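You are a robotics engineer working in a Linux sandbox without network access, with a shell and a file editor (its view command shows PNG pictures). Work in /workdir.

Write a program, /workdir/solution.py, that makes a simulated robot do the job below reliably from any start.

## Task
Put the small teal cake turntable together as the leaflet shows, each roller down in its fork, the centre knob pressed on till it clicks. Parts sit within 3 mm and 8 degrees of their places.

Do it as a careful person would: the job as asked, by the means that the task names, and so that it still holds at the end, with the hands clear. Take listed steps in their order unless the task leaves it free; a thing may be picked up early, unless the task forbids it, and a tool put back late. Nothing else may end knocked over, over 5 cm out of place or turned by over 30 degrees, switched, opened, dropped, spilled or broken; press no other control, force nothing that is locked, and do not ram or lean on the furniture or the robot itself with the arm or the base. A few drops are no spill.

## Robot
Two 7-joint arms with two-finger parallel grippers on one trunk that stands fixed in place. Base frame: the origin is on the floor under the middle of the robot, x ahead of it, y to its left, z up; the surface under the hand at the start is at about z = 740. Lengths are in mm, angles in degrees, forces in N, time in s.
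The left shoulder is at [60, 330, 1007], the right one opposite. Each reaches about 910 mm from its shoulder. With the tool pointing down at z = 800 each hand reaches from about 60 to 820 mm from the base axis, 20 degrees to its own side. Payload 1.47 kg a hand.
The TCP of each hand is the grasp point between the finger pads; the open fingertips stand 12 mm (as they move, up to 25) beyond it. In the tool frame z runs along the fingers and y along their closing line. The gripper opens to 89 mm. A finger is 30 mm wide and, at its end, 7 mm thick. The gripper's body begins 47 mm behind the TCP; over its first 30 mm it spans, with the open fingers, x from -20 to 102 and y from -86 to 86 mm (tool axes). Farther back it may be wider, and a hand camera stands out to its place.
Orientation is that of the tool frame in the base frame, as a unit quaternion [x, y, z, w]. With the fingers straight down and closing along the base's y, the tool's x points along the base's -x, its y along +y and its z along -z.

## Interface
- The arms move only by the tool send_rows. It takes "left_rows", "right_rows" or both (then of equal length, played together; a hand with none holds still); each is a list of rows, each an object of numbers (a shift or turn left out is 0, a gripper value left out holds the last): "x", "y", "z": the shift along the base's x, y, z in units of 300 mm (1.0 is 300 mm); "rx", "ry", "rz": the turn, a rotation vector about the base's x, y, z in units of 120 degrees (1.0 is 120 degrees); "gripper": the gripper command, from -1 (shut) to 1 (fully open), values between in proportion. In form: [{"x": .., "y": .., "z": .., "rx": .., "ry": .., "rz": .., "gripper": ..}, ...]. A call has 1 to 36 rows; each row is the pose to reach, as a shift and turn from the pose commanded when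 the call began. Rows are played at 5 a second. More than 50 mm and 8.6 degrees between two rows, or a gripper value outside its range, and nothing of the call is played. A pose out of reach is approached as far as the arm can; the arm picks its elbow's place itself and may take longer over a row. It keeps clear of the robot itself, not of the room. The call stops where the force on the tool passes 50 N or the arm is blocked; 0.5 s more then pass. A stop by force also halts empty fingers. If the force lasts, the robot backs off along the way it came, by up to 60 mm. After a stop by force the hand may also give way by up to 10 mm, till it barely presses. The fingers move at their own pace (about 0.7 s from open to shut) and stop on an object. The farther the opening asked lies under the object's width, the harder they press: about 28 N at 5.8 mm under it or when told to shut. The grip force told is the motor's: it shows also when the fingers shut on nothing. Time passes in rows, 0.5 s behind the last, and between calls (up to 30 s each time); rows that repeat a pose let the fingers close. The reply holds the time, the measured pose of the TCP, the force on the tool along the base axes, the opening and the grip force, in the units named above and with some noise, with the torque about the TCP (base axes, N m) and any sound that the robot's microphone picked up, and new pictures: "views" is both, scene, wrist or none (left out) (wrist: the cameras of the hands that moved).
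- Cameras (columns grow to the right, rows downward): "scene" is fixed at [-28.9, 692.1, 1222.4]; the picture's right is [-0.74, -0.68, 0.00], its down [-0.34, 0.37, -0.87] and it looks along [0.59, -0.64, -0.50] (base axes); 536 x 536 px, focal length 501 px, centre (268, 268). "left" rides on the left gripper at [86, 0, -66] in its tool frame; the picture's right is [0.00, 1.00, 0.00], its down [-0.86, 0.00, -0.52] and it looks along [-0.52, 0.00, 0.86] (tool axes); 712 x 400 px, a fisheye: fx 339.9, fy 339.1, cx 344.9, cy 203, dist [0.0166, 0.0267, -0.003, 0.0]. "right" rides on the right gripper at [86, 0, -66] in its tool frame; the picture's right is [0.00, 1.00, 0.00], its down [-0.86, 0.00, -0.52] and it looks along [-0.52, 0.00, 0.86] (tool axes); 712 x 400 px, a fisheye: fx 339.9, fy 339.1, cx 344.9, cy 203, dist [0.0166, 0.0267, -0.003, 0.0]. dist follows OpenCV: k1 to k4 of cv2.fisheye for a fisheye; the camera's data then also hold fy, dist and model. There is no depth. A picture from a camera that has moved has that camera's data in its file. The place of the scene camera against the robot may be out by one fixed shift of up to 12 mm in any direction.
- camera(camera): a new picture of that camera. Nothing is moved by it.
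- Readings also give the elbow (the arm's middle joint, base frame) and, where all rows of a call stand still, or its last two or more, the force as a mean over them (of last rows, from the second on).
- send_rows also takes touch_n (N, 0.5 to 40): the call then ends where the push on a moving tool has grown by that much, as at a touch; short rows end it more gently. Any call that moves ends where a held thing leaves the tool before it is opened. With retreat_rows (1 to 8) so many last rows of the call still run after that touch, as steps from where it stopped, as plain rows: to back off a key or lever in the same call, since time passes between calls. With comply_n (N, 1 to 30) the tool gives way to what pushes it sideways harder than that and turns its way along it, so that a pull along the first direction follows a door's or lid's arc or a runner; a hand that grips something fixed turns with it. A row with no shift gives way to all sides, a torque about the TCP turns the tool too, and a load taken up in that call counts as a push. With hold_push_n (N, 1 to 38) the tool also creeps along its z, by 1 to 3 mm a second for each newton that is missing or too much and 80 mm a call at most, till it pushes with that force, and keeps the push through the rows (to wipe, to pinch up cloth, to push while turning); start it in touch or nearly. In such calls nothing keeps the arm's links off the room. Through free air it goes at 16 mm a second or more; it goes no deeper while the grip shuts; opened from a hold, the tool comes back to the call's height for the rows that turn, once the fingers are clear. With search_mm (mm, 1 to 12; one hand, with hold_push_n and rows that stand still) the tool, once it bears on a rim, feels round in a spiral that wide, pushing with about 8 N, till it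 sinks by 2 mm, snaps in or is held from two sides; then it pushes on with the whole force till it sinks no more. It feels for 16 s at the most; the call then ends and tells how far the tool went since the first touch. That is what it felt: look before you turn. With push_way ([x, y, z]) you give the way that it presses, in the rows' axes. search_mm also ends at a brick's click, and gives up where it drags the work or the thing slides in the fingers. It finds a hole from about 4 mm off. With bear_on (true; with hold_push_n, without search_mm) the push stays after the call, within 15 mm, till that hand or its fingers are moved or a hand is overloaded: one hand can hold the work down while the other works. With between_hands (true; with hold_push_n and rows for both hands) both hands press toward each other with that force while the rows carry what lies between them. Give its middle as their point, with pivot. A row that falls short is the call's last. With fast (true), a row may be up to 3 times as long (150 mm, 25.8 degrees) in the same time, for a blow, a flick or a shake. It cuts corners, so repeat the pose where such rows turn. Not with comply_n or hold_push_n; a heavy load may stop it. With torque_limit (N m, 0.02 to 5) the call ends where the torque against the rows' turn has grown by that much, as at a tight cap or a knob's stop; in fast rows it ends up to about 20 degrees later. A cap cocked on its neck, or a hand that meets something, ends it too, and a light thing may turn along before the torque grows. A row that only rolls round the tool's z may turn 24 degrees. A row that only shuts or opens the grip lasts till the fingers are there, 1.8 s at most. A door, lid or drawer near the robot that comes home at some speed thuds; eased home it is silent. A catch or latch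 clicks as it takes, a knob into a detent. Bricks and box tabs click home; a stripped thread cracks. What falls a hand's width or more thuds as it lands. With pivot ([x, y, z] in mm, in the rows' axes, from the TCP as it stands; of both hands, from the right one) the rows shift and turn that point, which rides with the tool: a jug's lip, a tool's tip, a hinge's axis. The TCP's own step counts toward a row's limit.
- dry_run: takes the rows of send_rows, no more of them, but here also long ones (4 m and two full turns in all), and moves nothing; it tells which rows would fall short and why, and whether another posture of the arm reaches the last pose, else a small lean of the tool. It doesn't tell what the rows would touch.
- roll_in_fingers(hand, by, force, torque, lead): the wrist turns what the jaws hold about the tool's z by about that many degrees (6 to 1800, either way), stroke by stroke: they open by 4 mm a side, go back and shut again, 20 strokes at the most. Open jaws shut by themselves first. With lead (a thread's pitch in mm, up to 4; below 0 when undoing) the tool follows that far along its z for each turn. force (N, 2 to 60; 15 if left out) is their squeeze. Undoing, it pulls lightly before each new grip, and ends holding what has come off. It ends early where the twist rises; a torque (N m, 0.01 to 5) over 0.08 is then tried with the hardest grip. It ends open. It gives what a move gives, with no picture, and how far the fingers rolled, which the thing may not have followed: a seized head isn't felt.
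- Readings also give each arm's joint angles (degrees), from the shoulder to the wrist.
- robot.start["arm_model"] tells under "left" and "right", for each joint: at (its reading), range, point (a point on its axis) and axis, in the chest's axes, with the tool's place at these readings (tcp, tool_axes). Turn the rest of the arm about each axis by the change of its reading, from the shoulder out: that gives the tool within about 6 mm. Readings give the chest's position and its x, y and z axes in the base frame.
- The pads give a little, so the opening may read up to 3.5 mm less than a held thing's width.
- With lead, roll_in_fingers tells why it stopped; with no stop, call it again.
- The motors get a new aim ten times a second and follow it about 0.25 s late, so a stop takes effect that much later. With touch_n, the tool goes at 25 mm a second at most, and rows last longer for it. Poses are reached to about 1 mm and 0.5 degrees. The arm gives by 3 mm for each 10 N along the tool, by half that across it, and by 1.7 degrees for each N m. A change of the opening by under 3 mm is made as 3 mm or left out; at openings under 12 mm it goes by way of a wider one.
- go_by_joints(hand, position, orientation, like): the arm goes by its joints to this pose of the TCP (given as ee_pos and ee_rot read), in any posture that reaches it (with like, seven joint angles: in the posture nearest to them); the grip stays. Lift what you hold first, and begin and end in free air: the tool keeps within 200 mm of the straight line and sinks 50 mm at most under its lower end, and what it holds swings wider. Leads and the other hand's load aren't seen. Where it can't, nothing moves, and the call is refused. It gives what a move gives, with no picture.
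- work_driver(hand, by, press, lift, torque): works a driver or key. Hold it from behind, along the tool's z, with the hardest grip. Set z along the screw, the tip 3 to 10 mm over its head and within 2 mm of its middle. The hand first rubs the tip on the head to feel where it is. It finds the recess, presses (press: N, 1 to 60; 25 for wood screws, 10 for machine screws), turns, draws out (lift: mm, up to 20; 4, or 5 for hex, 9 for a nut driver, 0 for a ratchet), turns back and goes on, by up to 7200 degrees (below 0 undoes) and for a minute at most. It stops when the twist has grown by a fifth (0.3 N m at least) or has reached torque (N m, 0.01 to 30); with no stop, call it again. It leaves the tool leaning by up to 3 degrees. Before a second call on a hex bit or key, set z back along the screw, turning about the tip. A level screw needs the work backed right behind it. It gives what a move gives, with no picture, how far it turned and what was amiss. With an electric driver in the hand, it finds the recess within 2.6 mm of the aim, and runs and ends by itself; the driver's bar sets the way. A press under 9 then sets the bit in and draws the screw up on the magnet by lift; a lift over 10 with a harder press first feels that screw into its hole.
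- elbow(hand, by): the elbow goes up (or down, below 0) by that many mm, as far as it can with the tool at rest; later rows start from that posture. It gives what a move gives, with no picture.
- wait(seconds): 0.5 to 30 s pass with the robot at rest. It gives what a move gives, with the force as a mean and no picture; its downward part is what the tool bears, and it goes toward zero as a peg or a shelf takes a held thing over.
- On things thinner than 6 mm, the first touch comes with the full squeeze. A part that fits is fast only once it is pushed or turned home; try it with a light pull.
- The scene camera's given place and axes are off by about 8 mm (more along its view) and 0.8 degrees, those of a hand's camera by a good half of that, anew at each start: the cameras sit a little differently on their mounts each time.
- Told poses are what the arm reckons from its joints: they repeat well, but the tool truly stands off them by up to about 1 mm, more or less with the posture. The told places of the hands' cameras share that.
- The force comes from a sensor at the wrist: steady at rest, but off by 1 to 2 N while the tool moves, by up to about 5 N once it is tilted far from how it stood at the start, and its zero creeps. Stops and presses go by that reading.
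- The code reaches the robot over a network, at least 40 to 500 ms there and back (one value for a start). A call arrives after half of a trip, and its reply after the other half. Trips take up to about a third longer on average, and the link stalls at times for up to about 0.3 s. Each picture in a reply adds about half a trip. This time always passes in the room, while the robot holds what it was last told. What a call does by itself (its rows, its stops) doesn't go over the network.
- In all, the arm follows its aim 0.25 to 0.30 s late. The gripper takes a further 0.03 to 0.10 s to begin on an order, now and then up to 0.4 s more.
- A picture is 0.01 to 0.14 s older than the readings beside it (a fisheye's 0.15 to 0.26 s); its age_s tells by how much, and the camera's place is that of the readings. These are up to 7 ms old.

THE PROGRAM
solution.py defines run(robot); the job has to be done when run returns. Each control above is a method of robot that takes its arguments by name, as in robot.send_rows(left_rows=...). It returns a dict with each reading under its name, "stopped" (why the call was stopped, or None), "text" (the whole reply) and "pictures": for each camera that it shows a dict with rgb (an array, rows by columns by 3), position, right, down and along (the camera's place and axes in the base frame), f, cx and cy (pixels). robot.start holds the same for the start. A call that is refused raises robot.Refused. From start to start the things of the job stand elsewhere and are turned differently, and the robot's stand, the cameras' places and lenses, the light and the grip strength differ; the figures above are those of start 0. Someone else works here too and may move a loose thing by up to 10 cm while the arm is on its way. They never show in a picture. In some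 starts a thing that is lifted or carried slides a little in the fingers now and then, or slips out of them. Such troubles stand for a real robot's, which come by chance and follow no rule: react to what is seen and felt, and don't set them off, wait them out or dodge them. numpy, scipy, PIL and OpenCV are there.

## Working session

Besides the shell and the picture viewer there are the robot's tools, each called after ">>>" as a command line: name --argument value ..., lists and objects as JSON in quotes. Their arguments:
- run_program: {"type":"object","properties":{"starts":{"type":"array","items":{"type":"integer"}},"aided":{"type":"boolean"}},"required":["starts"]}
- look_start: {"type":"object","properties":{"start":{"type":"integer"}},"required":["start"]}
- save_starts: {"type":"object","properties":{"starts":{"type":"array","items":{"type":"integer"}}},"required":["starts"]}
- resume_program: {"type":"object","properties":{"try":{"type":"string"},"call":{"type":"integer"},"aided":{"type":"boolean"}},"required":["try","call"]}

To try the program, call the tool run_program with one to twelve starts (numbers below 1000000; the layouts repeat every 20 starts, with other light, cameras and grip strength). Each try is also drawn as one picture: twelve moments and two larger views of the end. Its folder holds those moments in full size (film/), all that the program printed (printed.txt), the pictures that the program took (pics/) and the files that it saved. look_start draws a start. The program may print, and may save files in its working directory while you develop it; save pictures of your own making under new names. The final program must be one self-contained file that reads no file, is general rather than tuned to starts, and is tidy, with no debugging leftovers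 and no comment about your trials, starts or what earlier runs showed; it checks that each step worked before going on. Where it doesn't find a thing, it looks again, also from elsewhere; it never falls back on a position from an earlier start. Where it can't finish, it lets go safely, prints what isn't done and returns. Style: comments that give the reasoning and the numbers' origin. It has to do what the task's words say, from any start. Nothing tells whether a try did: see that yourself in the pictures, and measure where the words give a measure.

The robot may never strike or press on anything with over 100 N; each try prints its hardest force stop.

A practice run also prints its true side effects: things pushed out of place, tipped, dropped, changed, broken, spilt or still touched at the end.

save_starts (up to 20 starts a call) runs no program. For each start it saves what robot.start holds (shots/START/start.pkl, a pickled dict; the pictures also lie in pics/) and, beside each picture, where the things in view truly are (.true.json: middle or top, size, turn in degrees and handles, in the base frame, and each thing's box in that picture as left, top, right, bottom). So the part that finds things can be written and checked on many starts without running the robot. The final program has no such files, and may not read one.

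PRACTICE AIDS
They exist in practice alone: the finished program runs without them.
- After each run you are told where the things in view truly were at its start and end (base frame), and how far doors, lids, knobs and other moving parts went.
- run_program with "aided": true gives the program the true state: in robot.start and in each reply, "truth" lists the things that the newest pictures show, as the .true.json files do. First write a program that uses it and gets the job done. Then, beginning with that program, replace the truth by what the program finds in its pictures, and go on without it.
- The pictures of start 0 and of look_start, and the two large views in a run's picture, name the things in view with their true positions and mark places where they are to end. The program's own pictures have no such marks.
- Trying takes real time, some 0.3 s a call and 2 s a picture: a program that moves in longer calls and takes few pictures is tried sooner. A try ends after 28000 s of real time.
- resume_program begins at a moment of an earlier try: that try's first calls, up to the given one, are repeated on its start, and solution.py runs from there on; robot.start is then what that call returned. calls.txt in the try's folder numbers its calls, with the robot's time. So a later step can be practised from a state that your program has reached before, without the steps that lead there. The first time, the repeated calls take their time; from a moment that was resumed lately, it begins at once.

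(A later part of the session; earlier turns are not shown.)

>>> run_program --starts '[0,1,2,3,4,5]'

```text
start 0: the program ran to its end; ended at 1030 s after 618 calls; force stops 0; side effects: none; picture: runs/034_start0/film.png
truly, at the start (base frame, mm): turntable foot middle [503.0, 128.0, 771.0], turned -84.0 degrees; bronze bush middle [404.0, 7.0, 749.0], turned -75.0 degrees; roller cage middle [487.0, -100.0, 749.0], turned -1.0 degrees; turntable roller middle [623.0, 407.0, 759.0], turned -90.0 degrees; turntable roller middle [623.0, 353.0, 759.0], turned -90.0 degrees; turntable roller middle [622.0, 299.0, 759.0], turned -90.0 degrees; turntable roller middle [681.0, 379.0, 759.0], turned -90.0 degrees; turntable roller middle [680.0, 325.0, 759.0], turned -90.0 degrees; small platter middle [457.0, 342.0, 749.0], turned 100.0 degrees; centre knob middle [485.0, 5.0, 747.0], turned 159.0 degrees; turntable leaflet middle [719.0, 25.0, 883.0], turned -90.0 degrees; cocoa tin middle [382.0, 580.0, 804.0], turned -90.0 degrees; silicone seal middle [545.0, -329.0, 784.0], turned -90.0 degrees; roller holder middle [652.0, 353.0, 746.0], turned -90.0 degrees; nozzle holder middle [545.0, -365.0, 762.0], turned -90.0 degrees; star nozzle middle [545.0, -399.0, 774.0], turned -90.0 degrees
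truly, at the end (base frame, mm): turntable foot middle [501.0, 127.0, 771.0], turned -84.0 degrees; roller cage middle [502.0, 126.0, 769.0], turned -37.0 degrees; small platter middle [501.0, 128.0, 782.0], turned 140.0 degrees; centre knob middle [501.0, 127.0, 800.0], turned 179.0 degrees; cocoa tin middle [382.0, 580.0, 804.0], turned -90.0 degrees; roller holder middle [652.0, 353.0, 746.0], turned -90.0 degrees; nozzle ring middle [435.0, -410.0, 751.0], turned -90.0 degrees; finger grip middle [415.0, -530.0, 753.0], turned -90.0 degrees; choc spread jar middle [622.0, 630.0, 796.0], turned -90.0 degrees; star nozzle middle [545.0, -399.0, 774.0], turned -90.0 degrees; silicone seal middle [545.0, -329.0, 784.0], turned -90.0 degrees; nozzle holder middle [545.0, -365.0, 762.0], turned -90.0 degrees; birthday candle middle [446.0, 728.0, 788.0], turned -90.0 degrees; syringe stand middle [540.0, -530.0, 772.0], turned -90.0 degrees; cake pillar middle [498.0, 742.0, 798.0], turned -90.0 degrees; syringe leaflet middle [719.0, -530.0, 883.0], turned -90.0 degrees
Trying again: the bush has slid in the fingers
Trying again: the arm fell short
Trying again: FORCED bush at [-2. -3. 51.]
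Trying again: FORCED cage at [ -14. -218.   20.]
Trying again: FORCED cage at [ -3. -47.  81.]
Trying again: the cage is nowhere to be seen
Trying again: the roller has slipped out
Trying again: the roller has slipped out
Trying again: stopped in row 7 (left hand): the held thing left the tool; the commanded pose is now the measur
Trying again: the platter has slipped out
The turntable is together.

start 1: the program ran to its end; ended at 767 s after 465 calls; force stops 0; side effects: none; picture: runs/034_start1/film.png
truly, at the start (base frame, mm): turntable foot middle [590.0, 142.0, 771.0], turned -88.0 degrees; bronze bush middle [495.0, 8.0, 749.0], turned 121.0 degrees; roller cage middle [596.0, -162.0, 749.0], turned -84.0 degrees; turntable roller middle [703.0, 399.0, 759.0], turned -88.0 degrees; turntable roller middle [705.0, 345.0, 759.0], turned -88.0 degrees; turntable roller middle [707.0, 291.0, 759.0], turned -88.0 degrees; turntable roller middle [762.0, 374.0, 759.0], turned -88.0 degrees; turntable roller middle [764.0, 320.0, 759.0], turned -88.0 degrees; small platter middle [556.0, 357.0, 749.0], turned 174.0 degrees; centre knob middle [441.0, -78.0, 747.0], turned -137.0 degrees; turntable leaflet middle [769.0, 25.0, 883.0], turned -90.0 degrees; silicone seal middle [595.0, -329.0, 784.0], turned -90.0 degrees; cocoa tin middle [432.0, 580.0, 804.0], turned -90.0 degrees; nozzle holder middle [595.0, -365.0, 762.0], turned -90.0 degrees
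truly, at the end (base frame, mm): turntable foot middle [590.0, 142.0, 771.0], turned -88.0 degrees; roller cage middle [592.0, 143.0, 769.0], turned 36.0 degrees; small platter middle [590.0, 143.0, 782.0], turned 140.0 degrees; centre knob middle [590.0, 142.0, 800.0], turned -107.0 degrees; cocoa tin middle [432.0, 580.0, 804.0], turned -90.0 degrees; nozzle ring middle [485.0, -410.0, 751.0], turned -90.0 degrees; finger grip middle [465.0, -530.0, 753.0], turned -90.0 degrees; choc spread jar middle [672.0, 630.0, 796.0], turned -90.0 degrees; roller holder middle [734.0, 346.0, 746.0], turned -88.0 degrees; star nozzle middle [595.0, -399.0, 774.0], turned -90.0 degrees; silicone seal middle [595.0, -329.0, 784.0], turned -90.0 degrees; nozzle holder middle [595.0, -365.0, 762.0], turned -90.0 degrees; syringe stand middle [590.0, -530.0, 772.0], turned -90.0 degrees
Trying again: the cage has slipped out
Trying again: the roller has slipped out
Trying again: FORCED roller at [ 50. 117.  32.]
Trying again: the roller has slipped out
Trying again: FORCED platter at [-29. 177.  75.]
Trying again: the platter has slipped out
The turntable is together.

start 2: the program ran to its end; ended at 880 s after 506 calls; force stops 0; side effects: none; picture: runs/034_start2/film.png
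truly, at the start (base frame, mm): turntable foot middle [521.0, 56.0, 771.0], turned -92.0 degrees; bronze bush middle [584.0, 182.0, 749.0], turned 178.0 degrees; roller cage middle [514.0, -189.0, 749.0], turned 21.0 degrees; turntable roller middle [656.0, 403.0, 759.0], turned -90.0 degrees; turntable roller middle [656.0, 349.0, 759.0], turned -90.0 degrees; turntable roller middle [656.0, 295.0, 759.0], turned -90.0 degrees; turntable roller middle [714.0, 376.0, 759.0], turned -90.0 degrees; turntable roller middle [714.0, 322.0, 759.0], turned -90.0 degrees; small platter middle [498.0, 362.0, 749.0], turned -162.0 degrees; centre knob middle [405.0, 64.0, 747.0], turned -53.0 degrees; turntable leaflet middle [699.0, -23.0, 883.0], turned -90.0 degrees; cocoa tin middle [382.0, 580.0, 804.0], turned -90.0 degrees; silicone seal middle [545.0, -329.0, 784.0], turned -90.0 degrees; choc spread jar middle [622.0, 630.0, 796.0], turned -90.0 degrees; roller holder middle [685.0, 350.0, 746.0], turned -90.0 degrees; birthday candle middle [446.0, 728.0, 788.0], turned -90.0 degrees
truly, at the end (base frame, mm): turntable foot middle [521.0, 56.0, 771.0], turned -92.0 degrees; bronze bush middle [518.0, 41.0, 771.0], turned 174.0 degrees; roller cage middle [507.0, -163.0, 749.0], turned -56.0 degrees; turntable roller middle [656.0, 403.0, 759.0], turned -90.0 degrees; turntable roller middle [656.0, 349.0, 759.0], turned -90.0 degrees; turntable roller middle [656.0, 295.0, 759.0], turned -90.0 degrees; turntable roller middle [714.0, 376.0, 759.0], turned -90.0 degrees; turntable roller middle [714.0, 322.0, 759.0], turned -90.0 degrees; small platter middle [498.0, 362.0, 749.0], turned -162.0 degrees; centre knob middle [405.0, 64.0, 747.0], turned -53.0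 degrees; cocoa tin middle [382.0, 580.0, 804.0], turned -90.0 degrees; nozzle ring middle [435.0, -410.0, 751.0], turned -90.0 degrees; finger grip middle [415.0, -530.0, 753.0], turned -90.0 degrees; roller holder middle [685.0, 350.0, 746.0], turned -90.0 degrees; choc spread jar middle [622.0, 630.0, 796.0], turned -90.0 degrees; star nozzle middle [545.0, -399.0, 774.0], turned -90.0 degrees
Trying again: FORCED cage at [  -4. -170.   21.]
Trying again: the cage has slipped out
Trying again: FORCED cage at [ -9. -66.  87.]
Trying again: the cage has slipped out
Trying again: FORCED cage at [ 0. -0. 81.]
Trying again: the cage does not go in
Trying again: FORCED cage at [ -12. -199.   19.]
Trying again: FORCED cage at [ 0. -1. 81.]
Trying again: the cage does not go in
Trying again: the arm fell short
Trying again: the arm fell short
Trying again: the cage does not go in
Not fitted: cage, roller, platter, knob (it has been tried often enough).
Withdrawing again: the arm fell short
Withdrawing again: the arm fell short

start 3: the program ran to its end; ended at 990 s after 590 calls; force stops 0; side effects: none; picture: runs/034_start3/film.png
truly, at the start (base frame, mm): turntable foot middle [470.0, 165.0, 771.0], turned -86.0 degrees; bronze bush middle [338.0, 193.0, 749.0], turned 83.0 degrees; roller cage middle [445.0, -39.0, 749.0], turned 164.0 degrees; turntable roller middle [603.0, 469.0, 759.0], turned -87.0 degrees; turntable roller middle [606.0, 415.0, 759.0], turned -87.0 degrees; turntable roller middle [610.0, 361.0, 759.0], turned -87.0 degrees; turntable roller middle [663.0, 445.0, 759.0], turned -87.0 degrees; turntable roller middle [666.0, 391.0, 759.0], turned -87.0 degrees; small platter middle [465.0, 468.0, 749.0], turned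 -86.0 degrees; centre knob middle [362.0, 337.0, 747.0], turned -147.0 degrees; turntable leaflet middle [668.0, 112.0, 883.0], turned -90.0 degrees; cocoa tin middle [332.0, 680.0, 804.0], turned -90.0 degrees; silicone seal middle [495.0, -229.0, 784.0], turned -90.0 degrees; nozzle holder middle [495.0, -265.0, 762.0], turned -90.0 degrees; choc spread jar middle [572.0, 730.0, 796.0], turned -90.0 degrees; star nozzle middle [495.0, -299.0, 774.0], turned -90.0 degrees
truly, at the end (base frame, mm): turntable foot middle [471.0, 165.0, 771.0], turned -86.0 degrees; roller cage middle [471.0, 166.0, 769.0], turned 107.0 degrees; turntable roller middle [515.0, 195.0, 771.0], turned -55.0 degrees; small platter middle [471.0, 164.0, 782.0], turned -160.0 degrees; centre knob middle [471.0, 165.0, 800.0], turned -153.0 degrees; roller holder middle [636.0, 417.0, 746.0], turned -87.0 degrees; finger grip middle [365.0, -430.0, 753.0], turned -90.0 degrees; cocoa tin middle [332.0, 680.0, 804.0], turned -90.0 degrees; nozzle ring middle [385.0, -310.0, 751.0], turned -90.0 degrees; syringe stand middle [490.0, -430.0, 772.0], turned -90.0 degrees; star nozzle middle [495.0, -299.0, 774.0], turned -90.0 degrees; silicone seal middle [495.0, -229.0, 784.0], turned -90.0 degrees; nozzle holder middle [495.0, -265.0, 762.0], turned -90.0 degrees; syringe leaflet middle [669.0, -430.0, 883.0], turned -90.0 degrees; turntable leaflet middle [668.0, 112.0, 883.0], turned -90.0 degrees; choc spread jar middle [572.0, 730.0, 796.0], turned -90.0 degrees
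Trying again: the cage is no longer there
Trying again: FORCED roller at [48. 58. 69.]
Trying again: FORCED roller at [32. 96. 39.]
Trying again: FORCED platter at [-1. 49. 94.]
Trying again: FORCED knob at [ -82. -145.   15.]
The turntable is together.

start 4: the program ran to its end; ended at 970 s after 627 calls; force stops 0; side effects: none; picture: runs/034_start4/film.png
truly, at the start (base frame, mm): turntable foot middle [491.0, 112.0, 771.0], turned -86.0 degrees; bronze bush middle [608.0, 5.0, 749.0], turned 25.0 degrees; roller cage middle [481.0, -134.0, 749.0], turned -26.0 degrees; turntable roller middle [664.0, 395.0, 759.0], turned -95.0 degrees; turntable roller middle [660.0, 342.0, 759.0], turned -95.0 degrees; turntable roller middle [656.0, 288.0, 759.0], turned -95.0 degrees; turntable roller middle [720.0, 364.0, 759.0], turned -95.0 degrees; turntable roller middle [716.0, 310.0, 759.0], turned -95.0 degrees; small platter middle [512.0, 344.0, 749.0], turned -92.0 degrees; centre knob middle [374.0, 13.0, 747.0], turned -161.0 degrees; cocoa tin middle [382.0, 580.0, 804.0], turned -90.0 degrees; turntable leaflet middle [719.0, 25.0, 883.0], turned -90.0 degrees; choc spread jar middle [622.0, 630.0, 796.0], turned -90.0 degrees; roller holder middle [689.0, 340.0, 746.0], turned -95.0 degrees; silicone seal middle [545.0, -329.0, 784.0], turned -90.0 degrees; birthday candle middle [446.0, 728.0, 788.0], turned -90.0 degrees
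truly, at the end (base frame, mm): turntable foot middle [491.0, 112.0, 771.0], turned -86.0 degrees; roller cage middle [490.0, 110.0, 769.0], turned -110.0 degrees; turntable roller middle [534.0, 141.0, 771.0], turned -56.0 degrees; small platter middle [491.0, 112.0, 782.0], turned -160.0 degrees; centre knob middle [491.0, 112.0, 800.0], turned 173.0 degrees; cocoa tin middle [382.0, 580.0, 804.0], turned -90.0 degrees; nozzle ring middle [435.0, -410.0, 751.0], turned -90.0 degrees; finger grip middle [415.0, -530.0, 753.0], turned -90.0 degrees; choc spread jar middle [622.0, 630.0, 796.0], turned -90.0 degrees; roller holder middle [689.0, 340.0, 746.0], turned -95.0 degrees; star nozzle middle [545.0, -399.0, 774.0], turned -90.0 degrees; silicone seal middle [545.0, -329.0, 784.0], turned -90.0 degrees; nozzle holder middle [545.0, -365.0, 762.0], turned -90.0 degrees; birthday candle middle [446.0, 728.0, 788.0], turned -90.0 degrees; syringe stand middle [540.0, -530.0, 772.0], turned -90.0 degrees; cake pillar middle [498.0, 742.0, 798.0], turned -90.0 degrees
Trying again: the cage has slipped out
Trying again: the roller has slipped out
Trying again: FORCED knob at [-34. -29.  67.]
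Trying again: the knob has slipped out
The platter has to come off again to get at the knob.
Trying again: FORCED platter at [ -6. 221.  44.]
Trying again: the knob has slipped out
The turntable is together.

start 5: the program ran to its end; ended at 915 s after 558 calls; force stops 0; side effects: none; picture: runs/034_start5/film.png
truly, at the start (base frame, mm): turntable foot middle [443.0, 152.0, 771.0], turned -90.0 degrees; bronze bush middle [293.0, -45.0, 749.0], turned -16.0 degrees; roller cage middle [421.0, -102.0, 749.0], turned 56.0 degrees; turntable roller middle [548.0, 473.0, 759.0], turned -85.0 degrees; turntable roller middle [553.0, 419.0, 759.0], turned -85.0 degrees; turntable roller middle [557.0, 365.0, 759.0], turned -85.0 degrees; turntable roller middle [608.0, 451.0, 759.0], turned -85.0 degrees; turntable roller middle [613.0, 397.0, 759.0], turned -85.0 degrees; small platter middle [393.0, 382.0, 749.0], turned -172.0 degrees; centre knob middle [311.0, 140.0, 747.0], turned -154.0 degrees; turntable leaflet middle [619.0, 75.0, 883.0], turned -90.0 degrees; roller holder middle [582.0, 422.0, 746.0], turned -85.0 degrees; cocoa tin middle [282.0, 630.0, 804.0], turned -90.0 degrees; choc spread jar middle [522.0, 680.0, 796.0], turned -90.0 degrees; silicone seal middle [445.0, -279.0, 784.0], turned -90.0 degrees; nozzle holder middle [445.0, -315.0, 762.0], turned -90.0 degrees
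truly, at the end (base frame, mm): turntable foot middle [443.0, 152.0, 771.0], turned -90.0 degrees; roller cage middle [442.0, 153.0, 769.0], turned 179.0 degrees; turntable roller middle [486.0, 183.0, 771.0], turned -56.0 degrees; small platter middle [444.0, 152.0, 782.0], turned -160.0 degrees; centre knob middle [443.0, 152.0, 800.0], turned -135.0 degrees; roller holder middle [582.0, 422.0, 746.0], turned -85.0 degrees; cocoa tin middle [282.0, 630.0, 804.0], turned -90.0 degrees; finger grip middle [315.0, -480.0, 753.0], turned -90.0 degrees; star nozzle middle [445.0, -349.0, 774.0], turned -90.0 degrees; nozzle ring middle [335.0, -360.0, 751.0], turned -90.0 degrees; syringe stand middle [440.0, -480.0, 772.0], turned -90.0 degrees; silicone seal middle [445.0, -279.0, 784.0], turned -90.0 degrees; nozzle holder middle [445.0, -315.0, 762.0], turned -90.0 degrees; choc spread jar middle [522.0, 680.0, 796.0], turned -90.0 degrees; syringe leaflet middle [619.0, -480.0, 883.0], turned -90.0 degrees; turntable leaflet middle [619.0, 75.0, 883.0], turned -90.0 degrees
Trying again: FORCED roller at [ 34. 230.  40.]
Trying again: FORCED roller at [ 51. 253.  45.]
Trying again: the roller has slipped out
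Trying again: the platter has slipped out
Trying again: the knob has slipped out
Trying again: FORCED knob at [-29. 160.  18.]
The turntable is together.
```

```bash
cd /workdir
cut -c1-210 runs/034_start2/log.txt | sed -n 14,150p
```

```text
28.7 l n6  at [516.7  51.8 857.7] yaw 0 lean -5 f [0.1 0.3 0.1] w 88.8 j [52, 24, -24, 105, 15, 58, -159] 
    view 5
32.9 l n10  at [532.3  83.8 851.2] yaw 70 lean -28 f [ 0.5  1.2 -0.1] w 88.8 j [43, 24, -28, 110, 46, 60, -122] 
    view 6
36.9 l n9  at [498.2  70.9 853.3] yaw 140 lean -25 f [0.4 0.9 0.3] w 88.8 j [72, 9, -38, 138, 39, 13, -42] 
    view 7
39.9 l n4  at [538.   37.1 874. ] yaw 140 lean 0 f [ 0.1  0.6 -0.4] w 88.8 j [68, 29, -43, 102, 23, 58, -23] 
    view 8
43.9 l n9  at [509.4  21.2 852. ] yaw 70 lean 12 f [-0.3 -0.5  0.1] w 88.8 j [68, 28, -34, 104, 5, 55, -76] 
    view 9
## calibrated [ 3.73  0.58 -3.29 -0.5   0.16  0.22] [521.2 56.0 761.1 tilt 0 to 0 yaw 0] leaflet [627.2 189.5 740.8 tilt 0 to 0 yaw 0] wall 121 {'foot': 1, 'bush': 1, 'cage': 1, 'roller': 5, 'platter': 1, 'knob
53.6 l n5  at [513.3  28.5 899.1] yaw 75 lean 0 f [-0.2  0.1 -0.1] w 88.8 j [63, 21, -32, 105, 13, 57, -80] 
    view 10
57.9 l n10  at [495.8  44.3 898.2] yaw 25 lean 0 f [ 0.1  0.1 -0.2] w 88.8 j [58, 15, -27, 111, 8, 55, -128] 
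    view 11
##   follow foot [ 0.   0.1 -0. ] 0.0 1.0
##   on_spindle bush [0. 0. 0.] 0.0 0.0
## bush  59
64.4 l n10  at [577.  182.3 840. ] yaw 5 lean 0 f [-0.1  0.2 -0.2] w 88.8 j [41, 24, -27, 110, 14, 49, -169] 
    view 12
68.6 l n10  at [580.  176.3 838.9] yaw 55 lean -0 f [-0.1  0.   0. ] w 88.8 j [48, 27, -35, 109, 20, 51, -122] 
    view 13
##   found bush [584.0 181.9 750.3 tilt 0 to -70 yaw -0]
##   grip room 14 yaw 40 lean 0 [ 0.   0.  18.5]
73.8 l n1  at [580.  176.3 839. ] yaw 55 lean -0 f [ 0.   0.2 -0.2] w 31.9 j [48, 27, -35, 109, 20, 51, -122] 
75.7 l n6  at [583.9 181.7 797. ] yaw 40 lean -0 f [0.1 0.  0.1] w 31.9 j [44, 31, -30, 110, 22, 45, -139] 
    view 14
##   pick bush [0.3 0.2 0. ] 0.0 0.92
78.1 l n1  at [584.4 181.8 791.2] yaw 40 lean -0 f [ 0.1  0.3 -0.1] w 31.9 j [43, 32, -30, 110, 22, 45, -139] 
80.1 l n6 {'touch_n': 6} at [584.5 182.5 768.8] yaw 40 lean -0 f [-0.1  0.  -0.2] w 31.9 j [42, 34, -28, 110, 24, 41, -140] 
81.7 l n1  at [584.3 182.5 768.7] yaw 40 lean -0 f [ 0.   0.  -0.3] w 21.6 j [42, 34, -28, 110, 24, 41, -140] 
82.8 l n2  at [584.  182.5 786.5] yaw 40 lean -0 f [-0.1  0.1 -0.8] w 21.6 j [42, 32, -29, 110, 22, 43, -139] 
88.1 l n22  at [521.   56.1 837.3] yaw 30 lean 0 f [-0.1  0.1 -0.5] w 21.6 j [57, 24, -29, 111, 15, 48, -130] 
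    view 15
##   has_slid bush [ 0.3 -0.3  0.2] 0.1 0.95
##   has_slid bush [ 0.3 -0.6  0.3] 4.0 0.95
##   follow foot [ 0.1 -0.2  0. ] 0.0 0.91
92.5 l n21 {'touch_n': 6} at [521.3  56.4 818.9] yaw 30 lean 0 f [ 0.1  0.  -0.6] w 21.6 j [56, 26, -28, 111, 16, 46, -130] stopped in row 11 (left hand): the force on the tool changed by as much as was asked; 
##   lowered [-0.2  0.3 29.9] [ 0.1  0.  -0.6]
95.7 l n12 {'hold_push_n': 22.0, 'push_way': [-0.08600976383136964, 0.05101294468732439, -1.0]} at [520.6  56.9 788.3] yaw 30 lean 0 f [-5.3  3.3 22.6] w 21.6 j [54, 29, -25, 113, 18, 42, -132] 
97.0 l n3  at [520.5  56.9 788.2] yaw 30 lean 0 f [ 4.5 -2.   2.9] w 21.6 j [54, 29, -25, 113, 18, 41, -132] 
97.9 l n1  at [520.4  57.  788.3] yaw 30 lean 0 f [ 5.6 -2.5 -0.7] w 21.6 j [54, 29, -25, 113, 18, 41, -132] 
##   pressed insert 22.0 [-1.1  0.9 -0.7] lift False False
99.4 l n1  at [520.1  57.1 788.1] yaw 30 lean 0 f [ 0.   0.  -0.2] w 31.6 j [54, 29, -25, 113, 18, 41, -132] 
100.9 l n4  at [517.3  57.8 844. ] yaw 30 lean 0 f [ 0.1  0.  -0.4] w 31.6 j [56, 22, -27, 112, 13, 49, -128] 
103.0 l n6  at [494.3  45.5 897.2] yaw 25 lean -0 f [ 0.3  0.2 -0.2] w 31.6 j [58, 15, -26, 112, 8, 55, -128] 
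104.3 l n1  at [494.4  45.5 897.2] yaw 25 lean -0 f [ 0.2  0.2 -0.2] w 88.8 j [58, 15, -26, 112, 8, 55, -128] 
    view 16
108.6 l n10  at [512.9  29.7 898.2] yaw 75 lean -0 f [ 0.   0.2 -0.4] w 88.8 j [63, 21, -33, 106, 14, 57, -81] 
    view 17
##   follow foot [-0.6  0.2  0. ] 0.0 1.0
##   on_spindle bush [-0.2  0.2 -0.2] 0.0 0.65
##   on_spindle cage [ 0.2  0.1 14.1] 0.1 0.05
## cage  110
116.1 l n13  at [ 466.6 -202.6  859. ] yaw 15 lean 12 f [ 0.2 -0.4  0.1] w 88.8 j [69, 44, -19, 75, 2, 59, -111] 
    view 18
120.1 l n9  at [ 470.  -169.7  859.1] yaw -25 lean 12 f [ 0.   0.4 -0.1] w 88.8 j [61, 33, -11, 93, 0, 43, -153] 
    view 19
##   found cage [512.9 -189.8 749.8 tilt 0 to 52 yaw 21]
##   grip room 25 yaw 1 lean 10 [ 6.   0.  23.8]
124.2 l n1  at [ 470.  -169.8  859.2] yaw -25 lean 12 f [-0.1  0.4  0. ] w 46.0 j [61, 33, -11, 93, 0, 44, -153] 
126.6 l n8  at [ 514.9 -190.1  802.4] yaw 1 lean 10 f [-0.2  0.   0.2] w 46.0 j [60, 51, -14, 72, 3, 52, -129] 
    view 20
##   pick cage [0.3 0.  0.3] 0.0 0.88
129.1 l n1  at [ 514.3 -189.4  795.8] yaw 1 lean 10 f [-0.1  0.1 -0.2] w 46.0 j [60, 51, -14, 73, 3, 51, -129] 
131.0 l n6 {'touch_n': 6} at [ 514.9 -189.7  774.4] yaw 1 lean 10 f [-0.1  0.1  0. ] w 46.0 j [61, 53, -15, 73, 6, 49, -130] 
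132.6 l n1  at [ 514.8 -189.7  774.5] yaw 1 lean 10 f [-0.1  0.1  0. ] w 35.2 j [61, 53, -15, 73, 6, 49, -130] 
133.5 l n1  at [ 514.6 -188.7  782.1] yaw 1 lean 10 f [-0.1 -0.1 -0.7] w 35.2 j [61, 52, -15, 73, 5, 50, -130] 
136.6 l n11  at [ 517.1 -103.8  803. ] yaw 11 lean 10 f [-0.2  0.3  0. ] w 44.4 j [62, 40, -20, 93, 5, 44, -125] 
138.5 l n3  at [ 517.6 -103.9  822.8] yaw 11 lean 10 f [-0.1  0.1 -0.1] w 28.3 j [62, 38, -20, 92, 5, 46, -125] 
## Trying again: FORCED cage at [  -4. -170.   21.]
142.4 l n0 {'seconds': 2} at [ 517.6 -104.   822.9] yaw 11 lean 10 f [ 0.   0.1 -0.2] w 28.3 j [62, 38, -20, 92, 5, 46, -125] 
143.6 l n2  at [ 517.5 -104.2  847.6] yaw 11 lean 10 f [-0.4  0.  -0.1] w 28.3 j [62, 36, -20, 92, 4, 49, -125] 
147.0 l n13  at [517.9  27.9 898.2] yaw 85 lean -0 f [-0.1  0.1 -0.1] w 28.3 j [65, 22, -36, 104, 15, 58, -72] 
148.3 l n1  at [518.   27.9 898.2] yaw 85 lean -0 f [-0.1  0.1 -0.2] w 88.8 j [65, 22, -36, 104, 15, 58, -72] 
    view 21
152.6 l n10  at [540.5  36.4 898.8] yaw 135 lean -0 f [-0.1  0.1 -0.2] w 88.8 j [68, 28, -44, 100, 22, 61, -28] 
    view 22
##   follow foot [-0.1  0.1 -0. ] 0.0 0.93
##   on_spindle cage [ 0.2  0.1 14.1] 0.0 0.06
## cage  154
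159.0 l n10  at [ 526.2 -126.8  866.9] yaw 115 lean 0 f [ 0.   0.2 -0.1] w 88.8 j [65, 46, -32, 73, 24, 68, -33] 
    view 23
163.3 l n10  at [ 505.7 -126.2  866.9] yaw 65 lean -0 f [ 0.   0.1 -0.1] w 88.8 j [63, 40, -24, 79, 17, 63, -79] 
    view 24
##   found cage [514.5 -121.4 749.8 tilt 0 to -119 yaw 28]
##   grip room 56 yaw 78 lean 0 [ 0.   0.  22.2]
167.4 l n1  at [ 505.7 -126.2  866.8] yaw 65 lean -0 f [-0.1  0.   0. ] w 46.4 j [63, 40, -24, 79, 17, 63, -79] 
169.6 l n7  at [ 514.7 -121.5  800.6] yaw 78 lean 0 f [0.1 0.  0.1] w 46.4 j [62, 46, -24, 81, 20, 57, -68] 
    view 25
##   pick cage [0.2 0.3 0.2] 0.0 0.86
172.1 l n1  at [ 514.8 -121.3  794.4] yaw 78 lean 0 f [ 0.   0.  -0.2] w 46.4 j [63, 47, -25, 81, 22, 56, -69] 
174.0 l n6 {'touch_n': 6} at [ 514.9 -121.   771.7] yaw 78 lean -0 f [ 0.3  0.3 -0.2] w 46.4 j [62, 49, -24, 81, 22, 54, -70] 
175.9 l n1  at [ 514.7 -121.1  771.7] yaw 78 lean -0 f [ 0.   0.1 -0.1] w 35.2 j [62, 49, -24, 81, 22, 54, -70] 
176.8 l n1  at [ 514.4 -120.6  779.1] yaw 78 lean -0 f [-0.1 -0.1 -0.8] w 35.2 j [62, 48, -24, 81, 22, 55, -70] 
182.0 l n22  at [520.3  38.  842. ] yaw 89 lean -0 f [ 0.   0.  -0.7] w 35.2 j [62, 26, -33, 108, 19, 50, -71] 
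183.5 l n4  at [520.1  55.9 841.9] yaw 90 lean -0 f [-0.1  0.  -0.5] w 35.2 j [62, 25, -34, 111, 18, 50, -72] 
    view 26
##   has_slid cage [ 0.3 -0.8  0.8] 0.5 0.94
##   has_slid cage [ 0.3 -0.9  0.9] 0.5 0.94
##   follow foot [0.4 0.1 0. ] 0.0 0.72
187.7 l n9 {'touch_n': 6} at [520.7  56.3 821.7] yaw 90 lean 0 f [ 0.1 -0.1 -0.1] w 44.4 j [61, 27, -33, 111, 19, 47, -72] 
190.0 l n3  at [521.   56.6 842.3] yaw 90 lean -0 f [ 0.1  0.1 -0.4] w 28.3 j [61, 25, -33, 111, 18, 49, -71] 
## Trying again: the cage has slipped out
193.8 l n0 {'seconds': 2} at [521.1  56.6 842.3] yaw 90 lean -0 f [-0.2  0.  -0.3] w 28.3 j [61, 25, -33, 111, 18, 49, -71] 
194.7 l n1  at [521.   56.5 845.7] yaw 90 lean -0 f [-0.1 -0.1 -0.2] w 28.3 j [61, 24, -34, 111, 17, 50, -71] 
199.0 l n17  at [494.5  63.6 897.9] yaw -15 lean 0 f [-0.1 -0.1 -0.1] w 28.3 j [52, 12, -22, 114, 6, 54, -168] 
200.3 l n1  at [494.5  63.5 897.9] yaw -15 lean 0 f [ 0.  -0.1 -0.3] w 88.8 j [52, 12, -22, 114, 6, 54, -168] 
    view 27
203.8 l n6  at [448.1  75.6 876.4] yaw -15 lean 24 f [0.1 0.2 0.3] w 88.8 j [54, -4, -21, 146, -30, 17, -136] 
    view 28
##   follow foot [-0.  -0.1 -0. ] 0.0 0.59
##   on_spindle cage [ 0.3 -0.1 13.2] 4.1 0.69
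## cage stuck 205
207.7 l n6  at [497.2  62.9 900.7] yaw -15 lean 0 f [ 0.   0.1 -0.1] w 88.8 j [53, 13, -22, 114, 6, 55, -168] 
    view 29
211.2 l n6  at [453.3  74.  879.9] yaw -15 lean 24 f [0.1 0.2 0.3] w 88.8 j [55, -4, -22, 145, -29, 18, -136] 
    view 30
##   found cage [520.9 56.2 783.2 tilt 6 to 0 yaw 42]
##   grip room 66 yaw -7 lean -12 [-7.   0.  23.9]
215.7 l n1  at [453.4  74.1 880.1] yaw -15 lean 24 f [0.  0.1 0.3] w 46.4 j [55, -4, -22, 145, -29, 18, -136] 
218.3 l n9  at [522.   56.  836.9] yaw -7 lean -18 f [ 0.2 -0.4  0. ] w 46.4 j [44, 36, -21, 89, 19, 75, -171] 
    view 31
##   pick cage [0.1 0.1 0.1] 0.0 0.95
220.8 l n1  at [521.8  56.7 830. ] yaw -7 lean -18 f [ 0.1 -0.5 -0.6] w 46.4 j [44, 36, -21, 90, 19, 74, -171] 
222.7 l n6 {'touch_n': 6} at [521.6  56.2 808. ] yaw -7 lean -18 f [ 0.  -0.4 -0.4] w 46.4 j [44, 38, -20, 91, 20, 72, -171] 
224.5 l n1  at [521.8  56.5 808.5] yaw -8 lean -18 f [-0.1 -0.3 -0.2] w 35.5 j [44, 38, -20, 91, 20, 72, -172] 
226.0 l n4  at [521.4  56.7 845.1] yaw -8 lean -18 f [-0.3 -0.5 -1.4] w 35.5 j [45, 35, -22, 89, 19, 76, -171] 
229.1 l n11  at [509.5 -25.6 847.1] yaw 66 lean -13 f [-0.1  0.3 -0.7] w 44.4 j [60, 29, -30, 103, 34, 54, -102] 
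231.0 l n3  at [509.6 -26.  866.3] yaw 66 lean -13 f [ 0.   0.2 -0.5] w 28.3 j [60, 28, -30, 102, 32, 56, -100] 
## Trying again: FORCED cage at [ -9. -66.  87.]
234.9 l n0 {'seconds': 2} at [509.5 -26.  866.3] yaw 66 lean -13 f [ 0.1  0.  -0.5] w 28.3 j [60, 28, -30, 102, 32, 56, -100] 
236.9 l n6  at [514.   29.7 898.7] yaw 75 lean 0 f [-0.3 -0.3 -0.3] w 28.3 j [69, 23, -40, 105, 17, 58, -83] 
238.2 l n1  at [514.   29.6 898.6] yaw 75 lean 0 f [-0.3 -0.3 -0.4] w 88.8 j [69, 23, -40, 105, 17, 58, -83] 
    view 32
242.5 l n10  at [495.7  44.7 898.5] yaw 25 lean 0 f [-0.3 -0.5 -0.2] w 88.8 j [65, 16, -34, 112, 11, 55, -129] 
    view 33
```

View /workdir/runs/034_start2/film.png

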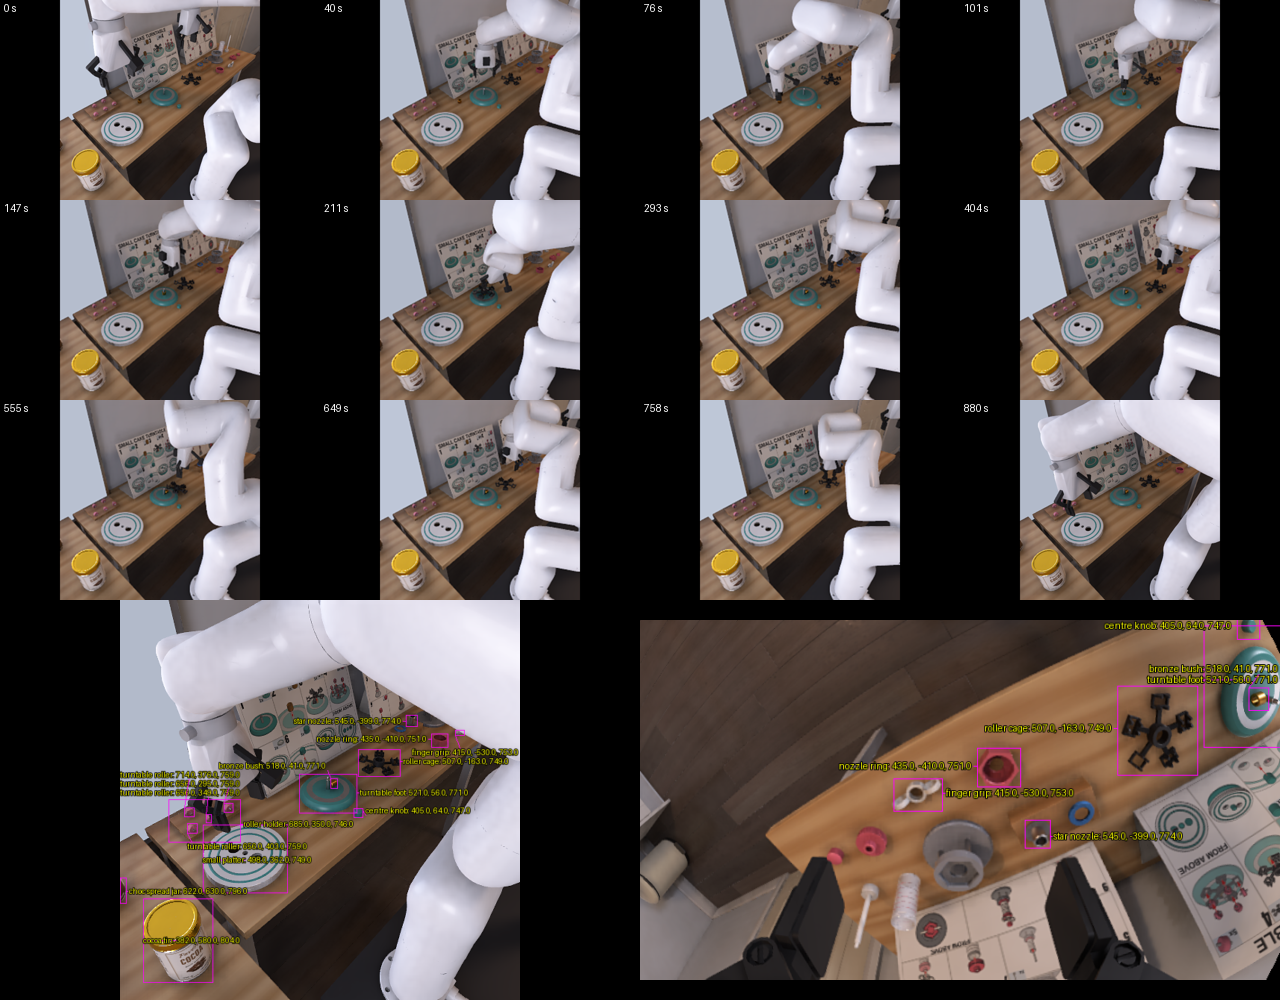

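```bash
cd /workdir; grep -n -B4 -A4 'fell short' runs/034_start2/log.txt | cut -c1-260 | head -70; echo; grep -n -B12 -A4 'fell short' runs/034_start0/log.txt | cut -c1-260
```

```text
494-##   lowered [-0.4 -0.2 21.1] [ 0.4  0.3 -0.6]
495-## Trying again: the cage does not go in
496-785.7 l n3  at [519.6  56.9 842.4] yaw -10 lean 0 f [ 0.3  0.3 -1. ] w 36.0 j [31, 21, -1, 112, 0, 47, -160] 
497-790.3 l n19  at [506.9 -42.  787.2] yaw 80 lean 0 f [-5.3  2.3 12.8] w 36.0 j [50, 35, -12, 100, 9, 46, -66] 
498:## Trying again: the arm fell short
499-791.4 l n2  at [506.9 -40.5 792.9] yaw 80 lean -0 f [ 0.3  0.2 -0.9] w 36.0 j [49, 34, -11, 101, 9, 46, -67] 
500:## Trying again: the arm fell short
501-792.3 l n1  at [506.8 -40.4 800.9] yaw 80 lean -0 f [ 0.2  0.3 -0.9] w 36.0 j [49, 33, -11, 100, 9, 47, -66] 
502-796.7 l n18  at [ 507.8 -161.   780.1] yaw -30 lean 0 f [ 0.3  0.3 -0.9] w 36.0 j [41, 51, 10, 73, -9, 56, -158] 
503-798.4 l n4 {'touch_n': 4} at [ 507.5 -161.3  773.2] yaw -30 lean 0 f [0.1 0.2 0.3] w 36.0 j [41, 52, 10, 73, -9, 56, -157] stopped in row 4 (left hand): the force on the tool changed by as much as was asked; the commanded pose now lies on the row's line, a
504-799.5 l n1  at [ 506.9 -160.6  773.4] yaw -30 lean 0 f [ 0.2  0.4 -0.3] w 46.0 j [41, 51, 10, 74, -9, 56, -157] 
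--
543-## Trying again: the cage does not go in
544-## Not fitted: cage, roller, platter, knob (it has been tried often enough).
545-855.5 l n3  at [520.7  56.4 842. ] yaw -10 lean -0 f [ 0.1  0.2 -1.1] w 36.0 j [19, 22, 13, 111, -6, 48, -155] 
546-860.0 l n19  at [506.2 -41.9 787.2] yaw 80 lean 1 f [-4.9  2.7 12.6] w 36.0 j [41, 34, -1, 100, 0, 46, -59] 
547:## Withdrawing again: the arm fell short
548-861.2 l n2  at [506.7 -40.5 792.3] yaw 80 lean 0 f [ 0.1  0.2 -1. ] w 36.0 j [40, 33, 0, 101, 0, 46, -60] 
549:## Withdrawing again: the arm fell short
550-862.1 l n1  at [506.5 -40.2 800.2] yaw 80 lean 0 f [ 0.   0.2 -1.1] w 36.0 j [40, 32, 0, 101, 0, 47, -60] 
551-866.5 l n17  at [ 506.9 -160.9  779.9] yaw 10 lean 0 f [ 0.7  0.2 -0.9] w 36.0 j [38, 52, 14, 73, -14, 57, -115] 
552-868.3 l n4 {'touch_n': 4} at [ 507.1 -160.7  772.4] yaw 10 lean -0 f [ 0.1  0.4 -0.2] w 35.5 j [38, 52, 14, 73, -13, 56, -116] stopped in row 4 (left hand): the force on the tool changed by as much as was asked; the commanded pose now lies on the row's lin
553-869.4 l n1  at [ 507.  -160.7  772.4] yaw 10 lean -0 f [ 0.1  0.1 -0.5] w 45.6 j [38, 52, 14, 73, -13, 56, -116] 

41-##   pick bush [ 0.1 -0.   0. ] 0.0 1.0
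42-71.9 l n1  at [404.    7.5 789.9] yaw 20 lean -0 f [-0.2 -0.3  0.4] w 32.0 j [57, 17, -14, 128, 8, 35, -123] 
43-73.8 l n6 {'touch_n': 6} at [403.6   7.6 767.8] yaw 20 lean 0 f [-0.1 -0.6  0.4] w 32.0 j [57, 20, -13, 128, 8, 32, -123] 
44-75.4 l n1  at [403.6   7.8 768. ] yaw 20 lean 0 f [-0.3 -0.2  0.3] w 22.0 j [57, 20, -13, 128, 8, 32, -123] 
45-76.3 l n1  at [404.    7.4 774.7] yaw 20 lean 0 f [ 0.  -0.1 -0.1] w 22.0 j [57, 20, -13, 128, 8, 33, -122] 
46-81.5 l n22  at [503.1 128.4 836.6] yaw 40 lean 0 f [-0.3  0.4 -0.2] w 21.6 j [48, 15, -24, 123, 8, 43, -121] 
47-82.6 l n2  at [503.2 128.2 836.5] yaw 40 lean 0 f [-0.1  0.  -0.3] w 21.6 j [48, 15, -24, 123, 8, 43, -122] 
48-    view 15
49-##   has_slid bush [0. 0. 0.] 0.0 0.0
50-##   has_slid bush [-1.1 -0.9 -5.3] 6.8 1.0
51-## Trying again: the bush has slid in the fingers
52-87.8 l n15  at [501.3 125.  786.1] yaw 90 lean -0 f [-2.5  3.9 18.2] w 21.2 j [52, 22, -28, 125, 17, 36, -77] 
53:## Trying again: the arm fell short
54-89.5 l n5  at [498.  124.4 818.3] yaw 90 lean -0 f [0.  0.  0.4] w 30.4 j [53, 17, -29, 124, 13, 41, -74] 
55-91.3 l n3  at [497.2 124.9 837.8] yaw 90 lean -0 f [ 0.2 -0.2  0. ] w 14.4 j [54, 15, -30, 124, 11, 44, -73] 
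56-## Trying again: FORCED bush at [-2. -3. 51.]
57-95.2 l n0 {'seconds': 2} at [497.3 124.8 837.7] yaw 90 lean -0 f [ 0.1  0.  -0.2] w 14.4 j [54, 15, -30, 124, 11, 44, -73] 
```

```bash
cd /workdir; grep -n '##' runs/034_start0/log.txt | cut -c1-150 | sed -n 1,100p
```

```text
24:## calibrated [ 2.92 -2.41  4.53 -0.33  0.31 -0.04] [503.5 128.4 760.3 tilt 0 to 0 yaw 0] leaflet [647.5 234.9 740.0 tilt 0 to 0 yaw 0] wall 121 {'
29:##   follow foot [-0.1 -0.  -0. ] 0.0 0.99
30:##   on_spindle bush [0. 0. 0.] 0.0 0.0
31:## bush  52
36:##   found bush [404.1 7.8 749.5 tilt 0 to -30 yaw -0]
37:##   grip room 185 yaw 20 lean 0 [ 0.   0.  18.5]
41:##   pick bush [ 0.1 -0.   0. ] 0.0 1.0
49:##   has_slid bush [0. 0. 0.] 0.0 0.0
50:##   has_slid bush [-1.1 -0.9 -5.3] 6.8 1.0
51:## Trying again: the bush has slid in the fingers
53:## Trying again: the arm fell short
56:## Trying again: FORCED bush at [-2. -3. 51.]
64:##   follow foot [-2.9 -0.8 -0. ] 0.0 1.0
65:##   on_spindle bush [-0.3  0.3  0.1] 0.0 0.62
66:##   on_spindle cage [ 0.3  0.4 12.9] 0.1 0.06
67:## cage  105
72:##   found cage [486.3 -99.6 749.0 tilt 0 to 9 yaw -1]
73:##   grip room 72 yaw 19 lean 0 [ 0.   0.  22.2]
77:##   pick cage [0.1 0.  0.1] 0.0 0.9
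84:## Trying again: FORCED cage at [ -14. -218.   20.]
92:##   follow foot [ 0.2  0.1 -0. ] 0.0 0.93
93:##   on_spindle cage [ 0.7  0.7 10.8] 0.1 0.05
94:## cage  147
99:##   found cage [486.4 -99.3 749.0 tilt 0 to 120 yaw 0]
100:##   grip room 35 yaw 70 lean 0 [ 0.  -0.  22.2]
104:##   pick cage [ 0.  -0.1  0.1] 0.0 0.85
112:## Trying again: FORCED cage at [ -3. -47.  81.]
119:##   follow foot [ 0.1  0.3 -0. ] 0.0 0.75
120:##   on_spindle cage [ 0.3 -0.7 14.1] 0.2 0.08
121:## cage  193
172:##   found cage None
173:## Trying again: the cage is nowhere to be seen
178:##   follow foot [-0.2 -0.3 -0. ] 0.0 0.71
179:##   on_spindle cage [-0.5  1.3 13.2] 0.2 0.07
180:## cage  332
185:##   found cage [501.2 75.8 781.2 tilt 25 to -54 yaw 24]
186:##   grip room 108 yaw 24 lean 0 [-7.   0.  22.2]
190:##   pick cage [-0.1  0.3  0.1] 0.0 0.82
205:##   follow foot [-0.   0.2 -0. ] 0.0 1.0
206:##   on_spindle cage [ 0.4  0.1 13. ] 0.1 0.05
207:## cage  376
212:##   found cage [498.2 -145.1 749.0 tilt 0 to -109 yaw 10]
213:##   grip room 25 yaw 10 lean 0 [ 0.  -0.  22.2]
217:##   pick cage [0.2 0.3 0.1] 0.0 0.88
225:##   has_slid cage [-0.4 -0.1  0.5] 0.3 0.89
226:##   has_slid cage [-0.4 -0.2  0.6] 0.3 0.9
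227:##   follow foot [-0.1  0.2  0. ] 0.0 0.6
229:##   lowered [ 0.  -0.3 13.5] [0.2 0.1 0.5]
232:##   pressed insert 22.0 [0.4 0.  3.4] lift False False
240:##   follow foot [ 0.2 -0.3 -0. ] 0.0 0.62
241:##   on_spindle cage [ 0.2 -0.1  3.9] 0.1 0.9
242:## cage stuck 432
249:##   pressed press_home 37.0 [-0.8  1.  -4.2] lift -0.3 False
256:##   follow foot [0.3 0.  0. ] 0.0 0.57
257:##   on_spindle cage [ 0.1 -0.2  0.3] 0.1 0.89
258:##   empty_forks roller [ 0.2 -0.4  2.4] 0.3 0.0
259:##   empty_forks roller [-0.5  0.4  0.5] 0.9 0.13
260:##   empty_forks roller [-1.4  0.2  6.7] 2.5 0.09
261:##   empty_forks roller [0.3 1.8 3.9] 2.4 0.03
262:##   empty_forks roller [ 1.6 -2.   0.3] 2.1 0.19
263:## roller  456
268:##   found roller [622.5 299.0 759.0 tilt 90 to 0 yaw 0]
269:##   grip room 36 yaw 90 lean 0 [ 0.   0.  29.4]
273:##   pick roller [-0.2 -0.1  0. ] 0.0 0.9
281:##   follow foot [-0.   0.1 -0. ] 0.0 0.48
283:##   lowered [ 0.1 -0.1  2.9] [0.  0.2 0. ]
291:##   follow foot [-0.1 -0.  -0. ] 0.0 0.58
292:##   on_spindle cage [ 0.3 -0.1 -0.1] 0.2 0.84
293:##   empty_forks roller [ 0.3 -0.  -0.6] 0.3 0.79
294:##   empty_forks roller [-0.2  0.4  0.8] 0.6 0.13
295:##   empty_forks roller [-1.3  0.2  6.6] 2.3 0.06
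296:##   empty_forks roller [0.5 2.  3.5] 2.5 0.09
297:##   empty_forks roller [ 1.7 -2.1  0.5] 2.1 0.19
298:## roller  502
311:##   follow foot [ 0.1 -0.1 -0. ] 0.0 0.57
312:##   on_spindle cage [ 0.4  0.1 -0.1] 0.1 0.84
313:##   empty_forks roller [ 0.4 -0.7  1.9] 0.3 0.0
314:##   empty_forks roller [-0.4  1.  -0.1] 0.2 0.83
315:##   empty_forks roller [-0.9  0.2  6.5] 1.9 0.03
316:##   empty_forks roller [0.7 1.6 4.2] 1.9 0.06
317:##   empty_forks roller [ 1.9 -2.2 -0.2] 2.8 0.23
318:## roller  525
323:##   found roller [622.8 353.0 759.0 tilt 90 to -1 yaw -1]
324:##   grip room 47 yaw 89 lean 0 [ 0.   0.  29.4]
328:##   pick roller [-0.1 -0.1  0. ] 0.0 0.93
336:##   follow foot [-0.3 -0.2  0. ] 0.0 0.47
338:##   lowered [0.9 0.  2.8] [ 0.2 -0.1  0.2]
346:##   follow foot [ 0.4  0.3 -0. ] 0.0 0.57
347:##   on_spindle cage [0.4 0.2 0.1] 0.3 0.82
348:##   empty_forks roller [ 0.3 -0.  -0.4] 0.1 0.7
349:##   empty_forks roller [-0.4  0.9 -0.2] 0.5 0.9
350:##   empty_forks roller [-0.7  0.3  6. ] 1.9 0.06
351:##   empty_forks roller [0.7 1.5 4.2] 1.7 0.03
352:##   empty_forks roller [ 1.8 -2.2 -0.2] 2.6 0.23
353:## roller  571
366:##   follow foot [-0.1 -0.  -0. ] 0.0 0.56
367:##   on_spindle cage [-0.2  0.1  0. ] 0.0 0.78
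368:##   empty_forks roller [ 0.4 -0.4  1.5] 0.3 0.0
369:##   empty_forks roller [-0.5  1.  -0.2] 0.4 0.8
370:##   empty_forks roller [-0.5 -0.4  0.9] 1.5 0.71
```

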